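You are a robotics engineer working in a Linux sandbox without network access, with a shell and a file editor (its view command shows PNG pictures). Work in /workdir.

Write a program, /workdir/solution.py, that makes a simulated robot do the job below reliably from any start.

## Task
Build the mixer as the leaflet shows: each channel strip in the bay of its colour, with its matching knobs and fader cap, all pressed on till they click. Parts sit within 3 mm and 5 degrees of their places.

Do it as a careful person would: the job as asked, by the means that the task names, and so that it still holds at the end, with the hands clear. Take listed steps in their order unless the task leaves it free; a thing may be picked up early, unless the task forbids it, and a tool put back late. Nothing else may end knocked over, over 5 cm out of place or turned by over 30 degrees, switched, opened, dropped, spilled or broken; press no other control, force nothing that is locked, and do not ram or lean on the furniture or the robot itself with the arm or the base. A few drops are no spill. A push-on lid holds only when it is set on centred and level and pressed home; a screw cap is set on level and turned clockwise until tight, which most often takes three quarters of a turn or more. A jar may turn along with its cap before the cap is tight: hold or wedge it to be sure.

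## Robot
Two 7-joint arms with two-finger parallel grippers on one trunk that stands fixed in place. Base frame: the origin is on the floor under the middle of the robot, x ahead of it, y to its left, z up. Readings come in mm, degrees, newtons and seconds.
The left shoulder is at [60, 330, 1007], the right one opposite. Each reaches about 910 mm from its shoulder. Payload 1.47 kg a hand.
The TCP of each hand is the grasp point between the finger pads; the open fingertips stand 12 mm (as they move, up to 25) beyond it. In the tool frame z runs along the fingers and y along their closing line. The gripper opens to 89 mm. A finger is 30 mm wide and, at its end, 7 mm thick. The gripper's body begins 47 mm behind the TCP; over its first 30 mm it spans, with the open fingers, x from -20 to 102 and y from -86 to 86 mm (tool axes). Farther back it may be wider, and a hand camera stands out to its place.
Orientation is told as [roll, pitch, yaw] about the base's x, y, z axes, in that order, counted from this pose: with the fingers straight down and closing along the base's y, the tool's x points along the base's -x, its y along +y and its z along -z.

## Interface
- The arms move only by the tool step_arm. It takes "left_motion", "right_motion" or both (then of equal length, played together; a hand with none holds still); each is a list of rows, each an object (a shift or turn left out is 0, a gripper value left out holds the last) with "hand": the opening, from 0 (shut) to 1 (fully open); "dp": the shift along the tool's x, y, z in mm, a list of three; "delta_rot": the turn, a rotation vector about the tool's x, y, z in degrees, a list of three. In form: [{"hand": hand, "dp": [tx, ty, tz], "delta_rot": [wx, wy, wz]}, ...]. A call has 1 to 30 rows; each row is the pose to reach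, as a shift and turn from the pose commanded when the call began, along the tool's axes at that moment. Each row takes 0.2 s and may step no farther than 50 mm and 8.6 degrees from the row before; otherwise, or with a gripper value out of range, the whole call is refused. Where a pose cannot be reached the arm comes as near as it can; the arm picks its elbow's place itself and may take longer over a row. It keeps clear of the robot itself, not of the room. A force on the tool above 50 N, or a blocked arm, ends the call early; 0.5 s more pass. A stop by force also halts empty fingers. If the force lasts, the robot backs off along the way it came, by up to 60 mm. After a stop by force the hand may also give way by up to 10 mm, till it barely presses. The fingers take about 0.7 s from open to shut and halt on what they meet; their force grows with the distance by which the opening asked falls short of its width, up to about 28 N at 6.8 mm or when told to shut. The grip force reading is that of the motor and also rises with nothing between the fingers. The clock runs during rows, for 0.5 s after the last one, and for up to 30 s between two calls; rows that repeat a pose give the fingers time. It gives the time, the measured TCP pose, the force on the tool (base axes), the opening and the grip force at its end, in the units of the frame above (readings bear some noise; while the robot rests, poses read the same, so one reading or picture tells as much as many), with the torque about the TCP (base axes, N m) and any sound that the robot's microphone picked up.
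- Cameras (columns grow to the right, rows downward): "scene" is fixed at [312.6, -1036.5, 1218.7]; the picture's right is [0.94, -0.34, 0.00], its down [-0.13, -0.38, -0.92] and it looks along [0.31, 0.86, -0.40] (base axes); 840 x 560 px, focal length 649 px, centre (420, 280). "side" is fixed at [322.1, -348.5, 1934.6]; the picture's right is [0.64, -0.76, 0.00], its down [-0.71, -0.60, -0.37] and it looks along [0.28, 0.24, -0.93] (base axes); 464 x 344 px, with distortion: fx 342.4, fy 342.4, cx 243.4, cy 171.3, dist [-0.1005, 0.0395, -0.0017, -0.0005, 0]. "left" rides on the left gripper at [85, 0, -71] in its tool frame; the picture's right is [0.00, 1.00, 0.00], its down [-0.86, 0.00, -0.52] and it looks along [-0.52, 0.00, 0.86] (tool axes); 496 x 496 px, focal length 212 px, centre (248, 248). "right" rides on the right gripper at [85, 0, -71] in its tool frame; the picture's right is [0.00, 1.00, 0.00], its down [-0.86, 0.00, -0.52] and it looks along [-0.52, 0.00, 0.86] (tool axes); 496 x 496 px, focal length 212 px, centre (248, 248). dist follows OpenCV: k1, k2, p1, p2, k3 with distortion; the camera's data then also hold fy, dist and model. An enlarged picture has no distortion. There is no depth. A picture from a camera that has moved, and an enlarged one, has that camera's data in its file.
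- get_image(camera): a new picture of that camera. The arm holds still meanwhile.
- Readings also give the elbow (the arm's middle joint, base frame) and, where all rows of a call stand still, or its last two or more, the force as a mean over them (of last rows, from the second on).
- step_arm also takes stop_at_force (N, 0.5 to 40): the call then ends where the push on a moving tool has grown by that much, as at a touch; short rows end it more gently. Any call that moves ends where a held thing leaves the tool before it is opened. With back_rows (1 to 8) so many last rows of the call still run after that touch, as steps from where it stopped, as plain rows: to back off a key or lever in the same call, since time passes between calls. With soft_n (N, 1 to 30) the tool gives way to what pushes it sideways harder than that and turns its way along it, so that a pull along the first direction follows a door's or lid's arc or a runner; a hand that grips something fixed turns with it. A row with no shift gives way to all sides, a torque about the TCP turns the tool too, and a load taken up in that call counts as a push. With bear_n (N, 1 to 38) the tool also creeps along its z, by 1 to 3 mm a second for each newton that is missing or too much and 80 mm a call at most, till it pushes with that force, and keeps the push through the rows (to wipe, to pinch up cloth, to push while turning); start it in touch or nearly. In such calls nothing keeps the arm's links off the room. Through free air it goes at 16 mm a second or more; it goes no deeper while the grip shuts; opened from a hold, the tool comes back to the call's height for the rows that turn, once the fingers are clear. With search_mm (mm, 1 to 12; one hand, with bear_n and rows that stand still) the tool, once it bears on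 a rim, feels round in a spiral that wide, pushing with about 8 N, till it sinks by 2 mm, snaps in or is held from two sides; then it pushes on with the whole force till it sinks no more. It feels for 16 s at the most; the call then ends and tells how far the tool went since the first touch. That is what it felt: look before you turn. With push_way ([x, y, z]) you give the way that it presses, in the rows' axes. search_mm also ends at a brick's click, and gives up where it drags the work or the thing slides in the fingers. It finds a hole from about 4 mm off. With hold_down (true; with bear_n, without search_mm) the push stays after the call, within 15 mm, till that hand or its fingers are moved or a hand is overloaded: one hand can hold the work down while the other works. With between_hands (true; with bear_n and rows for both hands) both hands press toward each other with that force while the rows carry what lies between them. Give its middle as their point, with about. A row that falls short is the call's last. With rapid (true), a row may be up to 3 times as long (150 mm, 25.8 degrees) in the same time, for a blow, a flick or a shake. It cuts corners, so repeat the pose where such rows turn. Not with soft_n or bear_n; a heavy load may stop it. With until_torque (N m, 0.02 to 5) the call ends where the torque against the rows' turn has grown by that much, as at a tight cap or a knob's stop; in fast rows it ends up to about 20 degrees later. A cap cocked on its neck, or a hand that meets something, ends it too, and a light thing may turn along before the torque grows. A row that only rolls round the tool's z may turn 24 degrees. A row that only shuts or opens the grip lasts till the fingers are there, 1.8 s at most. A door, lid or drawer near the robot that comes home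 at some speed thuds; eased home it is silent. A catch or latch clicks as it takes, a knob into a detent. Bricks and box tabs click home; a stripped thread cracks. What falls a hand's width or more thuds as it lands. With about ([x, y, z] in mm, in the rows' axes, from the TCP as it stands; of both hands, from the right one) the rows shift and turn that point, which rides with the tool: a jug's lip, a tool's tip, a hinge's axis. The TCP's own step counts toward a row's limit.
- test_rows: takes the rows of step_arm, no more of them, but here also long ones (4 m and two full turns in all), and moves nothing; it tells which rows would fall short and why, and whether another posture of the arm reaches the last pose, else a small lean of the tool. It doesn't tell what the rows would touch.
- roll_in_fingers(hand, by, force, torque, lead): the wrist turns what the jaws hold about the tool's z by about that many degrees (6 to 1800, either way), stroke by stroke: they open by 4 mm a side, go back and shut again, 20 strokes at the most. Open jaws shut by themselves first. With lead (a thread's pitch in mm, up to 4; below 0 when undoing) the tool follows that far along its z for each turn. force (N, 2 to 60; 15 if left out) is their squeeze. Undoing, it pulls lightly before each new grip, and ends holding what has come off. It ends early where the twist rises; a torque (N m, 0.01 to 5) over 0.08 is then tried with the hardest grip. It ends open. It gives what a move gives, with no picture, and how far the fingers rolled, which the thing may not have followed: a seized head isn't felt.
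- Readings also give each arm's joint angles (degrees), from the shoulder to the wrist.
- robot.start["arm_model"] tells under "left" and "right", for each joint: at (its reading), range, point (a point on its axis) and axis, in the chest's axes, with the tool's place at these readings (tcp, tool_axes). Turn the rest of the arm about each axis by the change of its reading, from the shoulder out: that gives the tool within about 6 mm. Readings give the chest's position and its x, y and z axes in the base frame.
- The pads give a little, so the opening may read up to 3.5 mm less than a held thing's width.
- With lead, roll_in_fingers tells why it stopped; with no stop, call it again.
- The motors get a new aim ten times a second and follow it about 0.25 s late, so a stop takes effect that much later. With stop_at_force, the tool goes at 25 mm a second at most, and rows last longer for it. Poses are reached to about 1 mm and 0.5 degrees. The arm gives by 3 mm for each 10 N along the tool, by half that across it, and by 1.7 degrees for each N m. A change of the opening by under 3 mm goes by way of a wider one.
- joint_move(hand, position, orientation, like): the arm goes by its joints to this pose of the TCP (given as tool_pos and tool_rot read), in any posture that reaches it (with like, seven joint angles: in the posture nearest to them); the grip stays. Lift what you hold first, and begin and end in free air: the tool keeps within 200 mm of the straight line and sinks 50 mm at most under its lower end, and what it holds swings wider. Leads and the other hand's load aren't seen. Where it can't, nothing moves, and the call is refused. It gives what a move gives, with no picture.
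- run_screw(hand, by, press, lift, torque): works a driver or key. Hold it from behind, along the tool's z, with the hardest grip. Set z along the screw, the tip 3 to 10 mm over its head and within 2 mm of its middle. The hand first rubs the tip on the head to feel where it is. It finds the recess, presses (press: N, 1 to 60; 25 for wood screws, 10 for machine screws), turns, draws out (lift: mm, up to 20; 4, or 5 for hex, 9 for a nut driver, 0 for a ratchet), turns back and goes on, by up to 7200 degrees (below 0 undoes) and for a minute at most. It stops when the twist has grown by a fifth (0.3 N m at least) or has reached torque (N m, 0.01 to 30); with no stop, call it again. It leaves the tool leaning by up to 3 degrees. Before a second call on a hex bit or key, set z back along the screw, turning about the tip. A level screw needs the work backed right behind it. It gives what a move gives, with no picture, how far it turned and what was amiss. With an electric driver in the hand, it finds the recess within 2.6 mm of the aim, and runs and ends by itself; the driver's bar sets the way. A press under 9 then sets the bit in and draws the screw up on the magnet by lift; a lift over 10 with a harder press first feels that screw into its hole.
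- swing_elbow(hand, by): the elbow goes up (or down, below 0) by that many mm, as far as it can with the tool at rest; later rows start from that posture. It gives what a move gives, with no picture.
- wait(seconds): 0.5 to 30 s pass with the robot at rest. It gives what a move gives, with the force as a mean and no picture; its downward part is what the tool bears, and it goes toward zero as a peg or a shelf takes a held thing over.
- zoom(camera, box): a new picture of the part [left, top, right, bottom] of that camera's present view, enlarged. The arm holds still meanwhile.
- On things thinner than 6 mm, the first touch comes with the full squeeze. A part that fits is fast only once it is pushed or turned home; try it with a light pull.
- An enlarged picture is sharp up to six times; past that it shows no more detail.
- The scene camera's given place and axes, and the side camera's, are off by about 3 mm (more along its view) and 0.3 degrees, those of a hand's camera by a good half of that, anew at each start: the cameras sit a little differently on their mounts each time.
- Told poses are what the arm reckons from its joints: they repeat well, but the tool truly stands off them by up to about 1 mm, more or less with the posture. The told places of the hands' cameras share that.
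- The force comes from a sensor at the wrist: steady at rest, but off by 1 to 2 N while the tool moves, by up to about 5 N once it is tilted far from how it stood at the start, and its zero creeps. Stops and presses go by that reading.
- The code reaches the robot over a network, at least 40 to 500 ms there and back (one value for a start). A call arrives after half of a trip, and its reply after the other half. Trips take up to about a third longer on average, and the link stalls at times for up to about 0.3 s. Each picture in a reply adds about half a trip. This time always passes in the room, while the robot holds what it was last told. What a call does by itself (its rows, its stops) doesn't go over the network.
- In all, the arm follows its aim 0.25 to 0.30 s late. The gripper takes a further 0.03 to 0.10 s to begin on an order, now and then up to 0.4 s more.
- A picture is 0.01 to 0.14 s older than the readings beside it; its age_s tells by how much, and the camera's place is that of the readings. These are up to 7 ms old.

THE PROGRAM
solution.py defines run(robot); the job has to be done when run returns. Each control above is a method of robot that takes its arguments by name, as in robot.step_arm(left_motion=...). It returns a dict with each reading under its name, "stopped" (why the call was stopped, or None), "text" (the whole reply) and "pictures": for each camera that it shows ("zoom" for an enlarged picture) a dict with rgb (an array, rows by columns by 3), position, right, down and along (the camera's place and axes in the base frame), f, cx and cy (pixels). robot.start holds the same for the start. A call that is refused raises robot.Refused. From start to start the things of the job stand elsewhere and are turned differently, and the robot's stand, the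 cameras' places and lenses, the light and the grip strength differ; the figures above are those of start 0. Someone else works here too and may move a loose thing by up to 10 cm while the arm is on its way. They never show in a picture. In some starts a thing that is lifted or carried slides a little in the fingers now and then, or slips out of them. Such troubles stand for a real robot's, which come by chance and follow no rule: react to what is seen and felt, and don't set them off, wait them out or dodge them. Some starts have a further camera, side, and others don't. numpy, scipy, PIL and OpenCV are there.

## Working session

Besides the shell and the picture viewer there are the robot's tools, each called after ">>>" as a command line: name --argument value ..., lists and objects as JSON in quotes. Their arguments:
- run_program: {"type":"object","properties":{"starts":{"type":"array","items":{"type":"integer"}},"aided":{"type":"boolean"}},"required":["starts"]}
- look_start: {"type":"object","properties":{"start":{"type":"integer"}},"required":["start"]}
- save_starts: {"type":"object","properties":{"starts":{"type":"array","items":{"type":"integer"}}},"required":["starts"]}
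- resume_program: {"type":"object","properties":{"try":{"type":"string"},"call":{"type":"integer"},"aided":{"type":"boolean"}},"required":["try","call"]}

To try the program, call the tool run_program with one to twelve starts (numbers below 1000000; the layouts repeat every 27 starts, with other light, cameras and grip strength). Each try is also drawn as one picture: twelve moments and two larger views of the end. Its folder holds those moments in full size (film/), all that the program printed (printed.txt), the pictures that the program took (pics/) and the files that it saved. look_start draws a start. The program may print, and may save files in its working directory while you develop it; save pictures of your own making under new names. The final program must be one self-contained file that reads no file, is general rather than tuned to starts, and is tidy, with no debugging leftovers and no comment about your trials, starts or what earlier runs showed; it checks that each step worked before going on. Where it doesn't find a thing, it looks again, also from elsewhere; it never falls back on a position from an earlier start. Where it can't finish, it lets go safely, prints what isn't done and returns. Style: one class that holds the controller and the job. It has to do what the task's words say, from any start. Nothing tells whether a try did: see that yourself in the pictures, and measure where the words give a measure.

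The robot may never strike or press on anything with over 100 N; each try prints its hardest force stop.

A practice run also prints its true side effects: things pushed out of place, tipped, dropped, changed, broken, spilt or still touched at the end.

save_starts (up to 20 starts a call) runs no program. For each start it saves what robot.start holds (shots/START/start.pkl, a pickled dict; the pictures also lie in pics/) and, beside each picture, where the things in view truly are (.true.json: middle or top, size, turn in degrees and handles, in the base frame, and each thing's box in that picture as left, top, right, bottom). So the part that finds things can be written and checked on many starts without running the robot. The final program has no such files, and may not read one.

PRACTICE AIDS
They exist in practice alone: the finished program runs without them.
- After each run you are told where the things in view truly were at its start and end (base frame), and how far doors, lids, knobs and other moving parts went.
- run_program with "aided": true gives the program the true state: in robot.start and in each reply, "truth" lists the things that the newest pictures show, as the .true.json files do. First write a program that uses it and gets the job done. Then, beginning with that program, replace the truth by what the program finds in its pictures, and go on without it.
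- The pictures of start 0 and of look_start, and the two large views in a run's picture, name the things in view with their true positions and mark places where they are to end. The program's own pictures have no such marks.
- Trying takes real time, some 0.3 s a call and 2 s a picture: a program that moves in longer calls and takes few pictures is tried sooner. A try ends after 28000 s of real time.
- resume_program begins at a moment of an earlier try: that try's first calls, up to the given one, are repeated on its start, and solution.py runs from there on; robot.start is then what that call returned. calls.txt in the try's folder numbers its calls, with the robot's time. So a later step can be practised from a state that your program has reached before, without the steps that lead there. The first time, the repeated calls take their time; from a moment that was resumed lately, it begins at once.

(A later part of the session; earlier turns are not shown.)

```bash
cd /workdir; ls; wc -l src/*.py; cat src/00_head.py src/10_geometry.py
```

```text
my
pics
runs
shots
solution.py
src
start0
   67 src/00_head.py
  188 src/10_geometry.py
  151 src/20_views.py
  191 src/30_fit.py
  191 src/40_find.py
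  158 src/50_plan.py
  544 src/80_builder.py
 1490 total
"""Builds the modular mixer: strips into their bays, then rear knobs, front knobs and fader caps.

Lengths are in mm and angles in degrees. Poses are 4 x 4 matrices along the base's axes, with z
counted from the desk's top. A part's x points to the mixer's rear when it is in its seat.
"""
import functools
import itertools
import re
from types import SimpleNamespace as Record

import cv2
import numpy as np
from scipy.optimize import least_squares, linear_sum_assignment
from scipy.spatial.transform import Rotation

# The robot.
SIDES = {'left': 1, 'right': -1}
FULL_OPENING = 88.8
WRIST_BACK, WRIST_ASIDE, WRIST_REACH = 247.0, 76.0, 638.0
POSTURE_WEIGHTS = np.array([0, 0, 1 / 60, 0, 1 / 130, 0, 1 / 150])
TOOL_DOWN = np.diag([-1.0, 1.0, -1.0])
LOOK_TILT = 31.0

# Ways for a move by the joints: their greatest change in a stage, and how far the path is bowed up.
ROUTES = ((360, 0), (100, 10), (50, 0), (35, 15), (25, 45))

# The desk: its rough height, the grid of its maps, and camera places, headings and tilts that cover it.
DESK, TRAY = 760.0, 8.0
CELL, MAP_CORNER, MAP_SHAPE = 2.0, np.array([350.0, -850.0]), (400, 850)
SURVEY = {'right': [((640, -560, 300), 0, 31), ((800, -450, 300), -10, 31), ((560, -440, 300), 40, 50),
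                    ((640, -330, 300), 0, 31), ((660, -280, 320), -40, 15), ((780, -240, 300), 10, 31),
                    ((640, -90, 300), 20, 31)],
          'left': [((640, 480, 320), 0, 31), ((560, 380, 300), -40, 50), ((660, 250, 320), 0, 31),
                   ((680, 250, 320), 40, 15), ((700, 20, 320), -20, 31)]}

# The kit. Colours are given by their range of hue and least saturation, solids by the corners of boxes.
HUES = {'red': (-12, 10, 0.42), 'yellow': (33, 62, 0.42), 'green': (95, 155, 0.2), 'blue': (208, 235, 0.3)}
COLOURS = (*HUES, 'white')
DECK, BAYS = 40.5, (84, 42, 0, -42, -84)
SOLIDS = {kind: np.array(boxes, float) for kind, boxes in {
    'knob': [((-8, -4, -8.5), (8, 4, 8.5)), ((-4, -8, -8.5), (4, 8, 8.5))],
    'cap': [((-12, -7, -6.5), (12, 7, 6.5))],
    'strip': [((-80, -20.6, 17), (80, 20.6, 20)), ((-72.5, -17, -17), (57.3, 17, 17)),
              ((55, -3, 20), (61, 3, 33)), ((18, -3, 20), (24, 3, 33)), ((-44, -1.5, 20), (-35.5, 1.5, 32))],
    'frame': [((-85, -120, -DECK), (120, 120, 2)), ((90, -108, 0), (120, 108, 20))]}.items()}
RESTING = {'knob': {(0, 0, 0): 360, (180, 0, 0): 360, (0, 90, 0): 15, (0, 25, 0): 45},
           'cap': dict.fromkeys([(0, 0, 0), (180, 0, 0), (90, 0, 0), (0, 90, 0), (0, 25, 0), (25, 0, 0)], 15)}
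TOPS = {'knob': 8.5, 'cap': 6.5, 'strip': 20.0}
BODIES = {'knob': ((0, 0, 0), (8, 8, 8.5)), 'cap': ((0, 0, 0), (12, 7, 6.5)),
          'strip': ((-7, 0, 1.5), (80, 20.6, 18.5))}

# The leaflet's steps: name and kind of the parts, their colours, and their x and z in the frame.
LEAFLET = [('strip', 'strip', ('green', 'yellow', 'red'), 7.9, -16.0),
           ('strip', 'strip', ('white', 'blue'), 7.9, -16.0),
           ('rear knob', 'knob', COLOURS, 65.9, 14.0),
           ('front knob', 'knob', COLOURS, 28.9, 14.0),
           ('fader cap', 'cap', COLOURS, -32.0, 14.0)]

# Pressing home with the fingertips: their opening, and for each push its x on the part and its force.
PUSHES = {'strip': (18, ((-10, 8), (30, 15), (-45, 15), (-10, 25))),
          'knob': (0, ((0, 12), (0, 24))), 'cap': (0, ((0, 14), (0, 24)))}

# Planning: the height from which a strip is let into its bay, and costs.
STRIP_DROP = 16.0
REGRIP, BARRED = 5.0, 30.0


# ---------------------------------------------------------------- geometry

def turn(vector):
    """Rotation matrix of a rotation vector in degrees."""
    return Rotation.from_rotvec(vector, degrees=True).as_matrix()


def turn_of(matrix):
    """Rotation vector, in degrees, of a rotation matrix."""
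    return Rotation.from_matrix(matrix).as_rotvec(degrees=True)


def yawed(angle):
    return turn([0, 0, angle])


def pose(place=(0, 0, 0), axes=np.eye(3)):
    result = np.eye(4)
    result[:3, :3], result[:3, 3] = axes, place
    return result


def shifted(frame, by):
    return pose(frame[:3, 3] + by, frame[:3, :3])


def raised(frame, by):
    return shifted(frame, [0, 0, by])


def apply(frame, points):
    return np.asarray(points, float) @ frame[:3, :3].T + frame[:3, 3]


def apply_each(frames, points):
    return points @ frames[:, :3, :3].transpose(0, 2, 1) + frames[:, None, :3, 3]


def unit(vector):
    return vector / np.linalg.norm(vector, axis=-1, keepdims=True)


def wrap(angle):
    return (angle + 180) % 360 - 180


def bearing(vector):
    """Direction of a vector seen from above, in degrees."""
    return np.degrees(np.arctan2(*np.asarray(vector).T[1::-1]))


def apart(a, b):
    """Distance and angle between two poses."""
    return np.linalg.norm(a[:3, 3] - b[:3, 3]), np.linalg.norm(turn_of(a[:3, :3].T @ b[:3, :3]))


def midway(a, b):
    return pose((a[:3, 3] + b[:3, 3]) / 2, a[:3, :3] @ turn(turn_of(a[:3, :3].T @ b[:3, :3]) / 2))


def aim(heading, tilt):
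    """Tool axes with the camera toward heading and the fingers swung that way by tilt."""
    return yawed(heading) @ turn([0, -tilt, 0]) @ np.diag([1.0, -1.0, -1.0])


def heading_of(tool):
    return wrap(bearing(tool[..., :3, 1]) + 90)


def box_corners(low, high):
    return np.array(list(itertools.product(*zip(low, high))), float)


def box_points(low, high, pitch):
    """A grid of points on the faces of a box."""
    axes = [np.linspace(a, b, int(np.ceil((b - a) / pitch)) + 1) for a, b in zip(low, high)]
    grid = np.stack(np.meshgrid(*axes), -1).reshape(-1, 3)
    return grid[np.any((grid == low) | (grid == high), 1)]


# ---------------------------------------------------------------- arm

def arm_chain(model, joints):
    """Tool poses, joint points and joint axes for an array of joint readings."""
    frames = np.tile(np.eye(4), (len(joints), 1, 1))
    points, axes = [], []
    for point, axis, change in zip(model.points, model.axes, (joints - model.joints).T):
        points.append(frames[:, :3, :3] @ point + frames[:, :3, 3])
        axes.append(frames[:, :3, :3] @ axis)
        step = np.tile(np.eye(4), (len(joints), 1, 1))
        step[:, :3, :3] = turn(np.outer(change, axis))
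        step[:, :3, 3] = point - step[:, :3, :3] @ point
        frames = frames @ step
    return frames @ model.tool, np.stack(points, 1), np.stack(axes, 1)


def strain(joints):
    """How far postures are from the easy one: elbow up, wrist in mid range."""
    return np.sum((joints * POSTURE_WEIGHTS) ** 2, axis=-1)


def solve(model, goals, joints, easing):
    """Joint readings that put the tool at the goals, found from given ones, and whether each gets there.

    The first easing steps also draw them toward the easy posture."""
    for step in range(easing + 10):
        tools, points, axes = arm_chain(model, joints)
        twist = np.radians(turn_of(goals[..., :3, :3] @ tools[:, :3, :3].transpose(0, 2, 1)))
        error = np.hstack([goals[..., :3, 3] - tools[:, :3, 3], 200 * twist])
        levers = np.cross(axes, tools[:, None, :3, 3] - points)
        jacobian = np.radians(np.concatenate([levers, 200 * axes], 2)).transpose(0, 2, 1)
        ease = -joints * (POSTURE_WEIGHTS / POSTURE_WEIGHTS.max()) ** 2 * (0.6 if step < easing else 0)
        wanted = error[..., None] - jacobian @ ease[..., None]
        back = jacobian.transpose(0, 2, 1)
        change = ease + (back @ np.linalg.solve(jacobian @ back + 0.02 * np.eye(6), wanted))[..., 0]
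        change /= np.maximum(1, np.abs(change).max(1, keepdims=True) / 20)
        joints = np.clip(joints + change, model.limits[:, 0] + 10, model.limits[:, 1] - 10)
    return joints, np.linalg.norm(error, axis=1) < 1


def postures(model, goal):
    """The different joint readings that put the tool at goal, the least strained first."""
    out = bearing(goal[:3, 3] - model.points[0]) * model.axes[0][2]
    seeds = [[out, 25, 0, 100, forearm, 40, wrist] for forearm in (-100, 0, 100) for wrist in (-120, 0, 120)]
    joints, reached = solve(model, goal, np.array(seeds, float), 35)
    found = []
    for posture in sorted(joints[reached], key=strain):
        if all(np.abs(posture - other).max() > 20 for other in found):
            found.append(posture)
    return found


def route(model, start, end, stride, arch):
    """Postures from start to end, about stride apart, with the tool on a line that is bowed up by arch."""
    shares = np.linspace(0, 1, int(np.abs(end - start).max() // stride) + 2)[:, None]
    stages = start + shares * (end - start)
    tools = arm_chain(model, stages)[0]
    tools[:, :3, 3] = np.linspace(*tools[[0, -1], :3, 3], len(tools)) + np.sin(np.pi * shares) * [0, 0, arch]
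    return solve(model, tools, stages, 0)[0]


def glide(model, start, goal, step, turn_step=8.0):
    """Poses on the straight way from start to goal, turning on the side away from the wrist's stop."""
    headings = []
    for tool in (start, goal):
        outward = bearing(tool[:3, 3] - model.points[0])
        headings.append(outward + wrap(heading_of(tool) - outward))
    swing = headings[1] - headings[0]
    if apart(start, goal)[1] < 20:
        swing = wrap(swing)
    rest = turn_of(yawed(-swing) @ goal[:3, :3] @ start[:3, :3].T)
    way = goal[:3, 3] - start[:3, 3]
    count = int(np.ceil(max(np.linalg.norm(way) / step,
                            (abs(swing) + np.linalg.norm(rest)) / turn_step, 0.5)))
    return [pose(start[:3, 3] + way * t, yawed(swing * t) @ turn(rest * t) @ start[:3, :3])
            for t in np.arange(1, count + 1) / count]


# ---------------------------------------------------------------- gripper

def fingertip(opening):
    """How far the fingertips stand beyond the TCP."""
    return np.interp(opening, [0, 14, 41, 65, FULL_OPENING], [24.8, 25, 23.5, 19.5, 12.5])


def gripper_boxes(opening):
    """Pads, fingers, links, body and camera as (low, high) corners in the tool frame."""
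    half, tip = opening / 2, fingertip(opening)
    side = [((-16, half, tip - 40), (16, half + 6.5, tip)),
            ((-9, half + 6, tip - 40), (9, half + 12, tip - 11)),
            ((-14, half + 2, -50), (14, half + 17, tip - 40)),
            ((-7, half + 10, -60), (7, half + 33, tip - 50)),
            ((-7, half + 25, -80), (7, half + 44, -40))]
    mirrored = [((a[0], -b[1], a[2]), (b[0], -a[1], b[2])) for a, b in side]
    return side + mirrored + [((-24, -50, -90), (24, 50, -47)), ((-48, -20, -112), (-24, 20, -76)),
                              ((-45, -50, -260), (45, 50, -110)), ((70, -20, -95), (103, 20, -58))]


@functools.cache
def gripper_points(opening):
    """Points spread over the gripper, closely on the fingers, in the tool frame."""
    return np.vstack([box_points(low, high, 5 if high[2] > -10 else 14 if low[2] > -200 else 40)
                      for low, high in gripper_boxes(opening)])


@functools.cache
def solid_points(kind, pitch):
    return np.vstack([box_points(low, high, pitch) for low, high in SOLIDS[kind]])
```

```bash
cd /workdir; cat src/20_views.py src/30_fit.py
```

```text
# ---------------------------------------------------------------- pictures

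def lens_of(picture):
    return pose(picture['position'], np.column_stack([picture[k] for k in ('right', 'down', 'along')]))


def project(view, points):
    local = (np.asarray(points, float) - view.lens[:3, 3]) @ view.lens[:3, :3]
    return local[..., :2] / np.maximum(local[..., 2:], 1) * view.f + view.centre


def rays(view, pixels):
    flat = (np.asarray(pixels, float) - view.centre) / view.f
    return unit(np.concatenate([flat, np.ones_like(flat[..., :1])], -1) @ view.lens[:3, :3].T)


def hidden(eye, points, boxes):
    """Whether one of the boxes lies between the eye and each point."""
    way = points - eye + 1e-9
    result = np.zeros(way.shape[:-1], bool)
    for low, high in boxes:
        first, second = (low - eye) / way, (high - eye) / way
        enter, leave = np.minimum(first, second).max(-1), np.maximum(first, second).min(-1)
        result |= (enter < leave) & (enter < 0.997) & (enter > 0)
    return result


def behind_gripper(view, points, margin):
    boxes = [(np.subtract(low, margin), np.add(high, margin)) for low, high in gripper_boxes(view.opening)]
    inward = np.linalg.inv(view.tool)
    return hidden(apply(inward, view.lens[:3, 3]), apply(inward, points), boxes[:11])


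def unblocked(view):
    """Mask of the pixels that the gripper does not cover."""
    height, width = view.rgb.shape[:2]
    pixels = np.stack(np.meshgrid(np.arange(2, width, 4), np.arange(2, height, 4)), -1)
    free = ~behind_gripper(view, view.lens[:3, 3] + 400 * rays(view, pixels), 3)
    return cv2.resize(free.astype(np.uint8), (width, height), interpolation=cv2.INTER_NEAREST)


def calibrate(views):
    """Correction of the camera's told pose, and the points that several views agree on."""
    sift = cv2.SIFT_create(1500, contrastThreshold=0.015)
    features = [sift.detectAndCompute(cv2.cvtColor(view.rgb, cv2.COLOR_RGB2GRAY), unblocked(view))
                for view in views]
    sights = []
    for first, second in itertools.combinations(range(len(views)), 2):
        for best, other in cv2.BFMatcher().knnMatch(features[first][1], features[second][1], 2):
            if best.distance < 0.75 * other.distance:
                sights.append([(index, *features[index][0][key].pt)
                               for index, key in ((first, best.queryIdx), (second, best.trainIdx))])
    sights = np.array(sights)
    lenses = np.array([view.lens for view in views])[sights[..., 0].astype(int)]
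    flat = (sights[..., 1:] - 0.25 - views[0].centre) / views[0].f
    local = unit(np.concatenate([flat, np.ones_like(flat[..., :1])], -1))

    def meet(change):
        moved = lenses @ pose(change[:3], turn(change[3:]))
        ways = np.einsum('nkij,nkj->nki', moved[..., :3, :3], local)
        normal, base = np.cross(ways[:, 0], ways[:, 1]), moved[:, 1, :3, 3] - moved[:, 0, :3, 3]
        spread = np.linalg.norm(normal, axis=1) + 1e-9
        depth = np.sum(np.cross(base, ways[:, 1]) * normal, 1) / spread ** 2
        miss = np.sum(normal * base, 1) / spread / np.maximum(depth, 100) * views[0].f
        return miss, moved[:, 0, :3, 3] + depth[:, None] * ways[:, 0], (spread > 0.15) & (depth > 100)

    miss, _, usable = meet(np.zeros(6))
    usable &= np.abs(miss) < 6
    change = least_squares(lambda x: np.append(meet(x)[0][usable], x / np.repeat([4, 0.3], 3)),
                           np.zeros(6), loss='cauchy', f_scale=0.4).x
    miss, points, _ = meet(change)
    return pose(change[:3], turn(change[3:])), points[usable & (np.abs(miss) < 0.7)]


def commonest(values, width):
    """The middle of the densest cluster of values."""
    near = np.abs(values[:, None] - values[::5]) < width
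    return np.median(values[near[:, near.sum(0).argmax()]])


def disc(radius):
    return cv2.getStructuringElement(cv2.MORPH_ELLIPSE, (2 * int(radius) + 1,) * 2)


def hsv_of(rgb):
    hue, saturation, value = cv2.split(cv2.cvtColor(rgb.astype(np.float32) / 255, cv2.COLOR_RGB2HSV))
    return (hue + 60) % 360 - 60, saturation, value


def likeness(view, colour):
    """How much each pixel looks like a part's colour, from 0 to 1."""
    smooth = cv2.GaussianBlur(view.rgb, (0, 0), 0.8)
    hue, saturation, value = hsv_of(smooth)
    if colour not in HUES:
        brightness = np.log((smooth.min(2) / 255 + 0.02) / np.median(value[view.free > 0]))
        return np.clip((brightness + 0.5) / 1.5, 0, 1) * np.clip((0.33 - saturation) / 0.12, 0, 1)
    low, high, least = HUES[colour]
    return np.clip(np.minimum(hue - low, high - hue) / 4 + 0.5, 0, 1) * np.clip(3 * saturation / least - 2, 0, 1)


# ---------------------------------------------------------------- maps of the desk

def cell_of(points):
    """Row and column of the map cells under points."""
    cells = np.rint((np.asarray(points)[..., :2] - MAP_CORNER) / CELL).astype(int)
    return tuple(np.moveaxis(np.clip(cells, 0, np.subtract(MAP_SHAPE, 1)), -1, 0))


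def place_of(rows, columns):
    return np.stack([rows, columns], -1) * CELL + MAP_CORNER


def from_above(view, image, height):
    """An image of the view, laid on the map as it would lie on a level plane."""
    plane = np.array([[0, CELL, MAP_CORNER[0]], [CELL, 0, MAP_CORNER[1]], [0, 0, height], [0, 0, 1]])
    camera = np.array([[view.f, 0, view.centre[0]], [0, view.f, view.centre[1]], [0, 0, 1]])
    return cv2.warpPerspective(image, camera @ np.linalg.inv(view.lens)[:3] @ plane, MAP_SHAPE[::-1],
                               flags=cv2.INTER_LINEAR | cv2.WARP_INVERSE_MAP)


def votes(views, images, height):
    """For each map cell at a height: the sum of the views' images there, and how many views show it."""
    total = sum(from_above(view, np.dstack([image * view.free, view.free]).astype(np.float32), height)
                for view, image in zip(views, images))
    return total[..., 0], total[..., 1]


def blobs(views, colour, height, widths, lengths):
    """Patches of a colour and size at a height, with how clearly each stands out from around it."""
    total, seen = votes(views, [likeness(view, colour) for view in views], height)
    share = cv2.GaussianBlur(total / np.maximum(seen, 1.5), (0, 0), widths[0] / 6 / CELL)
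    found = []
    for level in np.arange(0.2, 0.9, 0.05):
        count, labels, stats, _ = cv2.connectedComponentsWithStats((share > level).astype(np.uint8))
        for label in np.flatnonzero(stats[:, cv2.CC_STAT_AREA] * CELL ** 2 > 0.7 * widths[0] * lengths[0])[1:]:
            left, top, columns, rows, area = stats[label]
            places = place_of(*np.nonzero(labels[top:top + rows, left:left + columns] == label))
            spread, axes = np.linalg.eigh(np.cov(places.T))
            width, length = np.sqrt(12 * np.abs(spread))
            if not (widths[0] < width < widths[1] and lengths[0] < length < lengths[1]
                    and area * CELL ** 2 > 0.75 * width * length):
                continue
            place = np.append(places.mean(0) + np.array([top, left]) * CELL, height)
            same = [blob for blob in found if np.linalg.norm(blob.place - place) < lengths[1] / 3]
            if same:
                same[0].clarity += 1
            else:
                found.append(Record(colour=colour, place=place, yaw=bearing(axes[:, 1]), clarity=1))
    return found


# ---------------------------------------------------------------- models made of edges

def line(start, end, first, second, count, weight=1.0, inner=0.4):
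    """Samples of a straight edge between two faces: point, direction, both normals, two weights.

    weight counts where the edge is an outline, inner where both of its faces are seen."""
    start, end = np.array(start, float), np.array(end, float)
    steps = (np.arange(count) + 0.5) / count
    return [(*(start + t * (end - start)), *unit(end - start), *first, *second, weight, inner) for t in steps]


def rectangle(low, high, z, counts, up=1, flat=False, **weights):
    """A level rectangle: the rim of a box's top or bottom, or if flat a marking on it."""
    corners = [(low[0], low[1], z), (high[0], low[1], z), (high[0], high[1], z), (low[0], high[1], z)]
    sides = [(0, -1, 0), (1, 0, 0), (0, 1, 0), (-1, 0, 0)]
    return [sample for k in range(4) for sample in
            line(corners[k], corners[(k + 1) % 4], (0, 0, up), (0, 0, up) if flat else sides[k],
                 counts[k % 2], **weights)]


def uprights(low, high, count):
    """The four upright edges of a box."""
    return [sample for (x, a), (y, b) in itertools.product(((low[0], -1), (high[0], 1)), ((low[1], -1), (high[1], 1)))
            for sample in line((x, y, low[2]), (x, y, high[2]), (a, 0, 0), (0, b, 0), count)]


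def slope(around, rise):
    """Normal of a round face, at an angle around its axis and an angle above the level."""
    return yawed(around) @ turn([0, -rise, 0])[:, 0]


def ring(radius, z, below, above, **weights):
    return [sample for around in range(0, 360, 15) for sample in
            line(yawed(around) @ (radius, -1, z), yawed(around) @ (radius, 1, z),
                 slope(around, below), slope(around, above), 1, **weights)]


def flank(low, high, count):
    """Outline samples of a cone's side, from one (radius, height) to another."""
    rise = bearing([high[1] - low[1], low[0] - high[0]])
    return [sample for around in range(0, 360, 15) for sample in
            line(yawed(around) @ (low[0], 0, low[1]), yawed(around) @ (high[0], 0, high[1]),
                 slope(around - 7.5, rise), slope(around + 7.5, rise), count, inner=0)]


def make_model(samples, boxes=()):
    table = np.array(samples, float)
    return Record(points=table[:, :3], directions=table[:, 3:6], first=table[:, 6:9], second=table[:, 9:12],
                  outline=table[:, 12], inner=table[:, 13], boxes=[np.array(box, float) for box in boxes])


def knob_model():
    return make_model(ring(3.2, -8.5, -90, -90) + ring(8.45, -8.5, -90, 0) + flank((7.95, -4), (7.5, 7.7), 5)
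                      + ring(7.5, 7.7, 2, 50, inner=0) + ring(7.03, 8.6, 50, 90, inner=0.8)
                      + rectangle((1.5, -0.65), (6.5, 0.65), 8.7, (5, 0), flat=True, inner=1.2))


def cap_model():
    body = (-11.95, -6.95, -6.5), (11.95, 6.95, 3.5)
    return make_model(rectangle(*body, -6.5, (8, 5), up=-1) + uprights(*body, 4)
                      + rectangle((-11.5, -6.5), (11.5, 6.5), 6.35, (8, 5), inner=0.6)
                      + rectangle((-0.65, -5.8), (0.65, 5.8), 6.5, (0, 5), flat=True, inner=1.2)
                      + rectangle((-4.5, -1.8), (4.5, 1.8), -6.5, (4, 2), up=-1, flat=True, inner=0.6))


def fader_scale(x, y, z):
    """The slot and the ticks on a plate whose top has its middle at x, y, z."""
    samples = rectangle((x - 64.2, y - 1.7), (x - 5, y + 1.7), z, (8, 1), flat=True, inner=1)
    for tick, aside in itertools.product(x - 6.65 - 8 * np.arange(8), (y - 9, y + 9)):
        samples += rectangle((tick - 0.48, aside - 3), (tick + 0.48, aside + 3), z, (0, 1), flat=True, inner=0.6)
    return samples


def strip_model():
    plate, body = ((-80, -20.6, 17), (80, 20.6, 20)), ((-72.5, -17, -17), (57.3, 17, 17))
    return make_model(rectangle(*plate, 20, (20, 8), inner=0.7) + rectangle(*plate, 17, (20, 8), up=-1, inner=0.2)
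                      + rectangle((-71.7, -16.2), (56.5, 16.2), -16.2, (12, 6), up=-1, weight=0.6, inner=0.2)
                      + uprights((-72.5, -17, -14), (57.3, 17, 15), 5) + fader_scale(0, 0, 20), [plate, body])


def frame_model(empty):
    """The bays' labels, the rims of the empty bays and the plates in the others."""
    samples = []
    for side, is_empty in zip(BAYS, empty):
        samples += rectangle((91.95, side - 18.7), (101.35, side + 18.7), 18.8, (2, 5), flat=True, inner=1)
        if is_empty:
            samples += rectangle((-65.7, side - 17.65), (65.7, side + 17.65), 0, (10, 4), flat=True, inner=1)
        else:
            samples += rectangle((-72.1, side - 20.45), (87.9, side + 20.45), 4, (10, 4), flat=True, inner=1)
            samples += fader_scale(7.9, side, 4)
    return make_model(samples)


MODELS = {'knob': knob_model(), 'cap': cap_model(), 'strip': strip_model()}


# ---------------------------------------------------------------- fitting

def edge_image(view, colour):
    """Edge strength by direction (two layers, at double angle) and likeness to a colour."""
    level = cv2.GaussianBlur(np.log(view.rgb.astype(np.float32) + 20), (0, 0), 1.0)
    across, down = (cv2.Sobel(level, -1, *order) / 8 for order in ((1, 0), (0, 1)))
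    return np.dstack([np.sum(across ** 2 - down ** 2, 2), np.sum(2 * across * down, 2),
                      likeness(view, colour)]).astype(np.float32)


def sample_image(image, pixels):
    pixels = pixels.astype(np.float32)
    return np.concatenate([cv2.remap(image, pixels[k:k + 30000], None, cv2.INTER_LINEAR,
                                     borderMode=cv2.BORDER_REPLICATE) for k in range(0, len(pixels), 30000)])


def match_edges(model, poses, view, image, reach, coloured, blockers):
    """For each pose and sample: its lever, the direction across it, its weight, and the best edge near it."""
    axes, eye = poses[:, :3, :3].transpose(0, 2, 1), view.lens[:3, 3]
    levers = model.points @ axes
    points = levers + poses[:, None, :3, 3]
    own_eye = np.einsum('kij,kj->ki', axes, eye - poses[:, :3, 3])[:, None]
    facing = [np.sum(unit(own_eye - model.points) * normal, -1) for normal in (model.first, model.second)]
    outline = (facing[0] > 0) ^ (facing[1] > 0)
    weights = np.where(outline, model.outline, model.inner * np.clip(np.minimum(*facing) / 0.3, 0, 1))
    pixels = project(view, points)
    weights *= np.all((pixels > 3) & (pixels < np.array(image.shape[1::-1]) - 4), -1)
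    weights *= ~hidden(own_eye, model.points, [(low + 1, high - 1) for low, high in model.boxes])
    across = unit(np.cross(points - eye, model.directions @ axes))
    across *= np.where(np.sum(across * ((model.first + model.second) @ axes), -1) < 0, -1, 1)[..., None]
    shown = np.nonzero(weights)
    covered = behind_gripper(view, points[shown], 0.7)
    for frame, boxes in blockers:
        covered |= hidden(apply(np.linalg.inv(frame), eye), apply(np.linalg.inv(frame), points[shown]), boxes)
    weights[shown] *= ~covered
    shown = np.nonzero(weights)
    offsets, strengths = np.zeros((2, *weights.shape))
    if len(shown[0]):
        per_mm = project(view, points[shown] + across[shown]) - pixels[shown]
        scale = np.median(np.linalg.norm(per_mm, axis=1))
        step = np.clip(reach * scale / 10, 0.7, 2.5) / scale
        gap = int(np.ceil(2.5 / scale / step))
        steps = step * np.arange(-int(reach / step) - gap, int(reach / step) + gap + 1)
        profile = sample_image(image, pixels[shown][:, None] + steps[:, None] * per_mm[:, None])
        along = project(view, points[shown] + (model.directions @ axes)[shown]) - pixels[shown]
        double = 2 * np.arctan2(along[:, 1:], along[:, :1]).astype(np.float32)
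        energy = np.maximum(-profile[..., 0] * np.cos(double) - profile[..., 1] * np.sin(double), 1e-9)
        before, middle, after = (energy[:, gap + k:len(steps) - gap + k] for k in (-1, 0, 1))
        strength = middle / (np.hypot(profile[..., 0], profile[..., 1])[:, gap:-gap] + 0.0005)
        strength *= (middle >= before) & (middle >= after)
        if coloured:
            fall = np.clip(2 * (profile[:, :-2 * gap, 2] - profile[:, 2 * gap:, 2]), 0, 1)
            strength = np.where(outline[shown][:, None], np.sqrt(strength) * (0.4 + 0.6 * fall), strength)
        best = np.arange(len(strength)), np.argmax(strength / (1 + (steps[gap:-gap] / reach) ** 2), 1)
        a, b, c = (np.sqrt(values[best]) for values in (before, middle, after))
        offsets[shown] = steps[gap:-gap][best[1]] + step * np.clip((c - a) / (4 * b - 2 * a - 2 * c + 1e-9), -0.5, 0.5)
        strengths[shown] = strength[best]
    return levers, across, weights, offsets, strengths


def fit(model, views, guesses, spread, reach, colour=None, axes=np.eye(3), blockers=()):
    """The pose, near one of the guesses, at which a model's edges lie best on the pictures' edges.

    spread tells how far the guesses may be off, along and about the axes. Returns the pose with
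    its quality (the share of the edges that were found) and score (found less missing)."""
    images = [edge_image(view, colour) for view in views]
    guesses = np.array(guesses).reshape(-1, 4, 4)
    poses = guesses.copy()
    both = np.kron(np.eye(2), axes)
    prior = both @ np.diag(np.append(spread[:3], np.radians(spread[3:])) ** -2.0) @ both.T
    pixel = np.median([np.linalg.norm(view.lens[:3, 3] - poses[0, :3, 3]) / view.f for view in views])
    reaches = np.maximum([*np.geomspace(reach, 0.9, 7), 0.8, 0.8], 2 * pixel)
    for done, reach in enumerate(reaches, 1):
        matches = [match_edges(model, poses, view, image, reach, colour, blockers)
                   for view, image in zip(views, images)]
        levers, across, weights, offsets, strengths = (np.concatenate(part, 1) for part in zip(*matches))
        found = weights * strengths / (1 + (2 * offsets / reach) ** 2)
        scores = np.sum(found - 0.4 * weights, 1)
        if done == len(reaches):
            best = scores.argmax()
            return Record(pose=poses[best], score=scores[best] / len(views),
                          quality=found[best].sum() / max(weights[best].sum(), 10))
        trust = found / (1 + (2 * offsets / reach) ** 2) / (0.5 * reach) ** 2
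        rows = np.concatenate([across, np.cross(levers, across)], -1)
        drift = np.hstack([poses[:, :3, 3] - guesses[:, :3, 3],
                           np.radians(turn_of(poses[:, :3, :3] @ guesses[:, :3, :3].transpose(0, 2, 1)))])
        weighted = (rows * trust[..., None]).transpose(0, 2, 1)
        change = np.linalg.solve(weighted @ rows + prior, weighted @ offsets[..., None] - prior @ drift[..., None])
        poses[:, :3, 3] += change[:, :3, 0]
        poses[:, :3, :3] = turn(np.degrees(change[:, 3:, 0])) @ poses[:, :3, :3]
        if done > 1:
            keep = np.argsort(-scores)[:max(6, len(poses) // 3)]
            poses, guesses = poses[keep], guesses[keep]
```

```bash
cd /workdir; cat src/40_find.py src/50_plan.py
```

```text
# ---------------------------------------------------------------- finding things

def find_frame(views, empty):
    """The frame's pose, guessed from patches that look like its labels, or None."""
    labels = [blob for colour in HUES for blob in blobs(views, colour, DECK + 19, (5, 16), (28, 46))]
    guesses = [pose(blob.place, yawed(blob.yaw % 180 - 90)) @ pose([-96.75, -side, -19])
               for blob in labels for side in BAYS]
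    if not guesses:
        return None
    found = fit(frame_model(empty), views, guesses, [5, 5, 3, 0.3, 0.3, 6], 7)
    return found if found.quality > 0.45 else None


def colour_share(views, colour, points):
    """How much the points look like a colour in the views, on average."""
    total, seen = np.sum([cv2.remap(np.dstack([likeness(view, colour) * view.free, view.free]).astype(np.float32),
                                    project(view, points)[None].astype(np.float32), None, cv2.INTER_LINEAR)[0]
                          for view in views], (0, 1))
    return total / max(seen, 1)


def read_labels(views, frame):
    """The colour of each bay."""
    table = [[colour_share(views, colour, apply(frame, [(96.75, side + y, 19) for y in (-12, -6, 0, 6, 12)]))
              for colour in COLOURS] for side in BAYS]
    return [COLOURS[k] for k in linear_sum_assignment(table, maximize=True)[1]]


def patch_centre(views, colour, near):
    """The middle of the small patch of a colour that the views agree on, near a place."""
    across = np.arange(-30, 31, 1.5)
    offsets = np.stack(np.meshgrid(across, across, np.arange(-6, 13, 2)), -1).reshape(-1, 3)
    scores = []
    for view in views:
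        scale, image = view.f / np.linalg.norm(near - view.lens[:3, 3]), likeness(view, colour).astype(np.float32)
        image = cv2.GaussianBlur(image, (0, 0), 6 * scale) - cv2.GaussianBlur(image, (0, 0), 12 * scale)
        scores.append(sample_image(image, project(view, near + offsets)[:, None])[:, 0].clip(0))
    return near + offsets[np.argmax(np.prod(scores, 0) * np.exp(-np.sum(offsets ** 2, 1) / 30 ** 2))]


def turned_all_round(frame, step):
    return [frame @ pose(axes=yawed(angle)) for angle in range(0, 360, step)]


def scattered(frame, by):
    return [shifted(frame, (x, y, 0)) for x, y in itertools.product((-by, 0, by), repeat=2)]


def measure_strip(views, colour, near, blockers):
    """The fit of a strip that stands, leans or lies about along the x of a pose."""
    match = functools.partial(fit, MODELS['strip'], views, colour=colour, blockers=blockers)
    level = pose(near[:3, 3], yawed(bearing(near[:3, 0])))
    tips = [(0, 0, 0), (0, 8, 0), (0, -8, 0), (20, 0, 0), (-20, 0, 0), (85, 0, 0), (-85, 0, 0)]
    shifts = list(itertools.product((-8, 8), (-8, 0, 8), (-5, 5)))
    fits = [match([level @ pose(shift, yawed(yaw) @ turn(tip)) for shift in shifts], [15, 15, 10, 15, 15, 15], 14)
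            for tip in tips for yaw in (0, 180)]
    best = max(fits, key=lambda found: found.score)
    guesses = [scattered(turned, 2) for turned in turned_all_round(best.pose, 180)]
    return Record(kind='strip', **vars(match(guesses, [4] * 6, 4)))


def lying_about(kind, centre, coarse=1):
    """Poses of a knob or cap in all the ways in which it may rest around a centre."""
    return [turned @ pose(axes=turn(tip)) for tip, step in RESTING[kind].items()
            for turned in turned_all_round(pose(centre), step * coarse)]


def measure_small(views, colour, near, blockers):
    """The fit of a knob or of a cap, whichever is better, in any posture near a pose."""
    centre = patch_centre(views, colour, near[:3, 3]) if colour else near[:3, 3]
    fits = []
    for kind in RESTING:
        match = functools.partial(fit, MODELS[kind], views, colour=colour, blockers=blockers)
        rough = match([lying_about(kind, centre + [0, 0, up]) for up in (-4, 1)], [5, 5, 6, 25, 25, 25], 6)
        for flip in (0, 180):
            found = match(rough.pose @ pose(axes=turn([flip, 0, 0])), [3, 3, 3, 25, 25, 25], 3)
            if kind == 'knob':
                found = match(turned_all_round(found.pose, 10), [1, 1, 1, 8, 8, 15], 1)
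            fits.append(Record(kind=kind, **vars(found)))
    return max(fits, key=lambda found: found.score)


def scan_plate(views, kind, strip, taken):
    """The best fit of a knob or cap anywhere on a strip's plate, away from the places that are taken."""
    fits = []
    for x in range(-72, 80, 7):
        centres = [apply(strip, (x, y, 28)) for y in range(-21, 22, 7)]
        guesses = [lying_about(kind, centre, 2) for centre in centres
                   if all(np.linalg.norm(centre - place) > 13 for place in taken)]
        fits.append(fit(MODELS[kind], views, guesses, [4, 4, 3, 12, 12, 15], 4))
    return max(fits, key=lambda found: found.score)


def measure_held(view, part, expected):
    """The fit of a part in the fingers: as it was gripped, unless it has plainly slid since."""
    model, axes = MODELS[part.kind], view.tool[:3, :3]
    steady = fit(model, [view], [shifted(expected, axes @ (x, y, 0)) for x in (-2, 0, 2) for y in (-2, 0, 2)],
                 [3, 3, 3, 0.7, 0.7, 2], 3, part.colour)
    guesses = [pose(expected[:3, 3] + axes @ (x, 0, z), turn(axes[:, 1] * angle) @ expected[:3, :3])
               for x, z, angle in itertools.product((-8, -4, 0, 4, 8), (-4, 0, 4, 8), range(-20, 21, 10))]
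    slid = fit(model, [view], guesses, [4, 3, 4, 2, 8, 2], 4, part.colour, axes)
    plain = part.kind == 'strip' or slid.quality > steady.quality + 0.1
    return slid if plain and slid.score > steady.score + 3 else steady


def covers(thing, place, margin=0):
    """Whether a place lies within a thing's outline, seen from above."""
    corners = apply(thing.pose, np.vstack([box_corners(*box) for box in SOLIDS[thing.kind]]))
    return cv2.pointPolygonTest(cv2.convexHull(corners[:, :2].astype(np.float32)), place[:2].tolist(), True) > -margin


def rests_in(part, seat):
    """Whether a part sits in a seat, though not yet down in it."""
    own = np.linalg.inv(seat) @ part.pose
    along = {'strip': own[0, 0], 'cap': abs(own[0, 0]), 'knob': 1}[part.kind]
    return np.linalg.norm(own[:2, 3]) < 3.5 and own[2, 3] < TOPS[part.kind] + 2 and min(own[2, 2], along) > 0.97


def without_parts(view, parts):
    """The view with the pixels of known things masked out."""
    free = view.free.copy()
    for part in parts:
        corners = apply(part.pose, np.vstack([box_corners(low - 2, high + 2) for low, high in SOLIDS[part.kind]]))
        if np.all(apply(np.linalg.inv(view.lens), corners)[:, 2] > 50):
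            cv2.fillConvexPoly(free, cv2.convexHull(project(view, corners).astype(np.int32)), 0)
    return Record(**{**vars(view), 'free': free})


def surface_masks(view):
    """Pixels that show the desk or a tray, and those that show a tray's grey mat."""
    hue, saturation, value = hsv_of(cv2.GaussianBlur(view.rgb, (0, 0), 0.8))
    value /= np.median(value[view.free > 0])
    wood = (hue > 0) & (hue < 38) & (saturation < 0.6) & (saturation * value < 0.9) & (value > 0.35)
    grey = (saturation < 0.25) & (value > 0.5) & (value < 1.8)
    either = cv2.morphologyEx((wood | grey).astype(np.uint8), cv2.MORPH_CLOSE, disc(1))
    either = cv2.morphologyEx(either | 1 - view.free, cv2.MORPH_OPEN, disc(5)) > 0
    return either, grey & (saturation < 0.16)


def outline_on_map(places):
    """The map cells within the hull of places."""
    rows, columns = cell_of(places)
    hull = cv2.convexHull(np.column_stack([columns, rows]).astype(np.int32))
    return cv2.fillConvexPoly(np.zeros(MAP_SHAPE, np.uint8), hull, 1)


def stamped(heights, parts):
    """A height map with parts set into it."""
    heights = heights.copy()
    for part in parts:
        points = apply(part.pose, solid_points(part.kind, 1.4))
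        np.maximum.at(heights, cell_of(points), points[:, 2].astype(np.float32))
    return heights


def keep_out(frame):
    """Heights of the leaflet that leans behind the frame, and of walls around the work area."""
    x, y = np.moveaxis(place_of(*np.indices(MAP_SHAPE)), -1, 0)
    behind, aside = x - frame[0, 3], y - frame[1, 3]
    leaflet = np.clip(2.7 * (behind - 150), 0, 300) * (np.abs(aside) < 290)
    return np.where((behind > 260) | (np.abs(y) > 840), 300, leaflet).astype(np.float32)


def map_clutter(views, parts, front):
    """Heights of the trays and of what stands on the desk: space is free where views look through it."""
    views = [without_parts(view, parts) for view in views]
    surfaces, mats = zip(*map(surface_masks, views))
    heights, standing = np.zeros(MAP_SHAPE, np.float32), np.ones(MAP_SHAPE, bool)
    standing[:cell_of([front, 0])[0]] = False
    for height in range(12, 72, 6):
        through, seen = votes(views, surfaces, height)
        standing &= (through < np.minimum(1.5, 0.4 * seen)) & (seen > 1.5)
        heights[standing] = height + 4
    heights = cv2.morphologyEx(heights, cv2.MORPH_OPEN, disc(2))
    shaded = cv2.dilate(stamped(np.zeros_like(heights), parts), disc(24 / CELL)) > 0
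    count, labels = cv2.connectedComponents((heights > 0).astype(np.uint8))
    for label in range(1, count):
        if shaded[labels == label].mean() > 0.8:
            heights[labels == label] = 0
    heights = cv2.morphologyEx(heights, cv2.MORPH_CLOSE, disc(10))
    inside, seen = votes(views, mats, TRAY)
    mat = cv2.morphologyEx(((inside > 0.5 * seen) & (heights == 0)).astype(np.uint8), cv2.MORPH_OPEN, disc(5))
    mat |= cv2.morphologyEx(mat, cv2.MORPH_CLOSE, np.ones((1, 90), np.uint8)) & (inside >= 0.2 * seen)
    for contour in cv2.findContours(mat, cv2.RETR_EXTERNAL, cv2.CHAIN_APPROX_SIMPLE)[0]:
        if cv2.contourArea(contour) * CELL ** 2 > 8000:
            middle, size, angle = cv2.minAreaRect(contour)
            tray = outline_on_map(place_of(*cv2.boxPoints((middle, np.add(size, 12 / CELL), angle)).T[::-1]))
            heights = np.maximum(heights, np.float32(TRAY) * tray)
    return cv2.dilate(heights, disc(1))


# ---------------------------------------------------------------- planning

def resting_axes(kind, frame):
    """Axes, in a part's own frame, with z toward the side that is up and, if it lies, x toward its foot."""
    up = frame[2, :3]
    if kind == 'knob' and abs(up[2]) < 0.71:
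        top = unit(up * [1, 1, 0])
    else:
        top = np.sign(up) * np.eye(3)[np.abs(up).argmax()]
    ahead = [0, 1, 0] if top[2] else [0, 0, -1]
    return np.column_stack([ahead, np.cross(top, ahead), top])


def make_grip(axes, corner, tilt, width, play, cost, swing=0):
    """A grip, in the part's frame, with the pads' lowest corner at corner; swing is how far it tips the part."""
    tool = axes @ aim(0, tilt)
    place = corner - tool @ [-np.copysign(16, tilt), 0, fingertip(width)]
    return Record(tool=pose(place, tool), width=width, opening=round(width + play), cost=cost, swing=swing)


def plain_grips(kind, rest):
    """Grips from above on a part that rests so."""
    middle, half = BODIES[kind]
    grips = []
    for heading in range(0, 360, 15 if kind == 'knob' and rest[2, 2] else 90):
        axes = rest @ yawed(heading)
        _, across, up = np.sqrt(axes.T ** 2 @ np.square(half))
        round_sides = kind == 'knob' and abs(axes[2, 0]) > 0.5
        for tilt, lift, play in itertools.product((-30, -15, 0, 15, 30, 38, 45, 52, 60), (0, 3, 6), (12, 6)):
            if 2 * across < FULL_OPENING - 12 and not (round_sides and lift):
                back = np.copysign(1, tilt) * np.interp(abs(tilt), [0, 15, 30, 45, 60], [16, 9, 3.5, 0, -3.5])
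                corner = middle + axes @ [-back, 0, max(-up, up - 17) + 3.5 + lift]
                cost = abs(tilt - 30) / 40 + (tilt < 0) + (tilt > 45) + (2.5 * lift / min(up, 8.5)) ** 2 + 3 * (play < 12)
                grips.append(make_grip(axes, corner, tilt, 2 * across, play, cost))
    return grips


def tipping_grips(kind, rest):
    """Grips from the top's side with which a lying part is swung up until it falls on its foot.

    A strip is taken by its fader lever and front shaft for that."""
    if kind == 'strip':
        return [make_grip(rest, [-10, 0, 0] + rest @ [-47, 0, -19.7], 38, 68, 12, 0, 75)] if rest[1, 2] else []
    _, across, up = np.sqrt(rest.T ** 2 @ np.square(BODIES[kind][1]))
    return [make_grip(rest, rest @ [-1, 0, 3.5 - up], 55, 2 * across, 12, 0, 70)]


def ramp(value, easy, limit):
    excess = np.clip((value - easy) / (limit - easy), 0, None)
    return 1.5 * excess ** 2 + BARRED * (excess > 1)


def reach_cost(arm, tools):
    """Cost of tool poses for an arm: its stretch, a twisted wrist, reaching across the body, and past failures."""
    cost = 0
    for rise in (0, 90):
        way = tools[:, :3, 3] + [0, 0, rise] - WRIST_BACK * tools[:, :3, 2] - arm.points[0]
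        along = np.sum(way * tools[:, :3, 2], 1)
        across = np.linalg.norm(np.cross(way, tools[:, :3, 2]), axis=1) - WRIST_ASIDE
        cost = np.maximum(cost, ramp(np.hypot(along, across), 580, WRIST_REACH))
    for failed in arm.failed:
        near = np.linalg.norm(tools[:, :3, 3] - failed[:3, 3], axis=1) < 25
        cost = cost + 4 * (near & (np.sum(tools[:, :3, :3] * failed[:3, :3], (1, 2)) > 2.95))
    crossing = np.maximum(-arm.side * tools[:, 1, 3], -arm.side * (way[:, 1] + arm.points[0][1]))
    return cost + ramp(np.abs(wrap(heading_of(tools) - bearing(way))), 80, 140) + ramp(crossing, 60, 260)


def widened(heights):
    """A height map in layers: what is surely solid, then the map with ever wider margins."""
    return np.dstack([0.75 * cv2.erode(heights, disc(4 / CELL)),
                      *(cv2.dilate(heights, disc(margin / CELL)) for margin in (0, 4, 10))])


def clearance(layers, tools, points):
    """How high points of the tool stay over each layer, for each of the tool poses."""
    points = apply_each(tools, points)
    return np.min(points[..., 2:] - layers[cell_of(points)], 1)


def grip_costs(arms, layers, grips, poses):
    """Costs of holding a part at poses, by grip, arm and pose."""
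    table = np.zeros((len(grips), len(arms), len(poses)))
    for costs, grip in zip(table, grips):
        tools = poses @ grip.tool
        costs += [reach_cost(arm, tools) for arm in arms]
        near = costs.min(0) < 3 * BARRED
        gaps = clearance(layers, tools[near], gripper_points(grip.opening))
        costs[:, near] += np.clip((2 - gaps) / 2, 0, 1) @ [BARRED, 8, 4, 0.8] + np.clip(-gaps[:, 1], 0, 20) / 5
    return table


def free_spots(heights, kind, area, random):
    """Level places within an area, on the desk or a tray, with room for a part that lies along their y."""
    half = (27, 86) if kind == 'strip' else (26, 26)
    footprint = box_points((-half[0], -half[1], 0), (half[0], half[1], 0), 6)
    spots = np.tile(np.eye(4), (20000, 1, 1))
    spots[:, :2, 3] = random.uniform(*area, (len(spots), 2))
    spots[:, :3, :3] = turn(np.outer(random.uniform(0, 360, len(spots)), [0, 0, 1]))
    points = apply_each(spots, footprint)
    under = heights[cell_of(points)]
    spots[:, 2, 3] = under.max(1)
    free = (np.ptp(under, axis=1) == 0) & (spots[:, 2, 3] <= TRAY) & (points[..., 0].min(1) > area[0][0])
    return spots[free][:200]


def set_down(kind, rest, grip, spots):
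    """A part's poses at the spots: where it is let go, and where it then comes to rest."""
    poses = []
    for swing in (grip.swing, 90 * bool(grip.swing)):
        tipped = pose(axes=turn([0, swing, 0]) @ rest.T)
        poses.append(spots @ raised(tipped, -apply(tipped, solid_points(kind, 5))[:, 2].min()))
    return poses


def plan_move(part, seats, arms, layers, spots):
    """The cheapest next move of a part: into its seat, or to a spot from which that is easier; or None.

    seats are the poses that count as seated. The plan names the arm, the grip and the seat or spot."""
    def priced(grips, poses):
        return grip_costs(arms, layers, grips, poses) + np.array([grip.cost for grip in grips])[:, None, None]

    def best_few(grips, costs):
        order = np.argsort(costs.min((1, 2)))[:30]
        return [grips[k] for k in order], costs[order].min(2, keepdims=True)

    def cheapest(grips, costs, goals, into_seat):
        grip, arm, goal = np.unravel_index(costs.argmin(), costs.shape)
        return Record(part=part, rest=rest, grip=grips[grip], arm=arms[arm], goal=goals[goal],
                      into_seat=into_seat, cost=costs.min())

    rest = resting_axes(part.kind, part.pose)
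    upright = rest[2, 2] > 0
    plain, tipping = plain_grips(part.kind, rest), [] if upright else tipping_grips(part.kind, rest)
    mounting = plain if upright else plain_grips(part.kind, resting_axes(part.kind, pose()))
    seating = grip_costs(arms, layers, mounting, np.array([raised(seat, STRIP_DROP * (part.kind == 'strip'))
                                                           for seat in seats]))
    seating += np.array([5.0 * (part.kind == 'cap' and grip.width > 20) for grip in mounting])[:, None, None]
    plans = []
    if upright:
        plans.append(cheapest(plain, priced(plain, part.pose[None]) + seating, seats, True))
    if len(spots) and not (plans and plans[0].cost < REGRIP):
        mounting, seating = best_few(mounting, seating + np.array([grip.cost for grip in mounting])[:, None, None])
        for grips in filter(None, (plain, tipping)):
            grips, taking = best_few(grips, priced(grips, part.pose[None]))
            released, landed = set_down(part.kind, rest, grips[0], spots)
            costs = taking + grip_costs(arms, layers, grips, released)
            if landed[0, 2, 2] > 0.5:
                after = (grip_costs(arms, layers, mounting, landed) + seating).min((0, 1))
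            else:
                after = 2 * REGRIP + (0 if grips[0].swing or not tipping else priced(tipping, landed).min((0, 1)))
            after = np.minimum(after, BARRED / 2 + np.log1p(after))
            carry = np.linalg.norm(spots[:, :3, 3] - part.pose[:3, 3], axis=1) / 300
            plans.append(cheapest(grips, np.where(costs < BARRED, costs + after + carry + REGRIP, np.inf),
                                  spots, False))
    plans = [plan for plan in plans if plan.cost < (BARRED if plan.into_seat else np.inf)]
    return min(plans, key=lambda plan: plan.cost, default=None)
```

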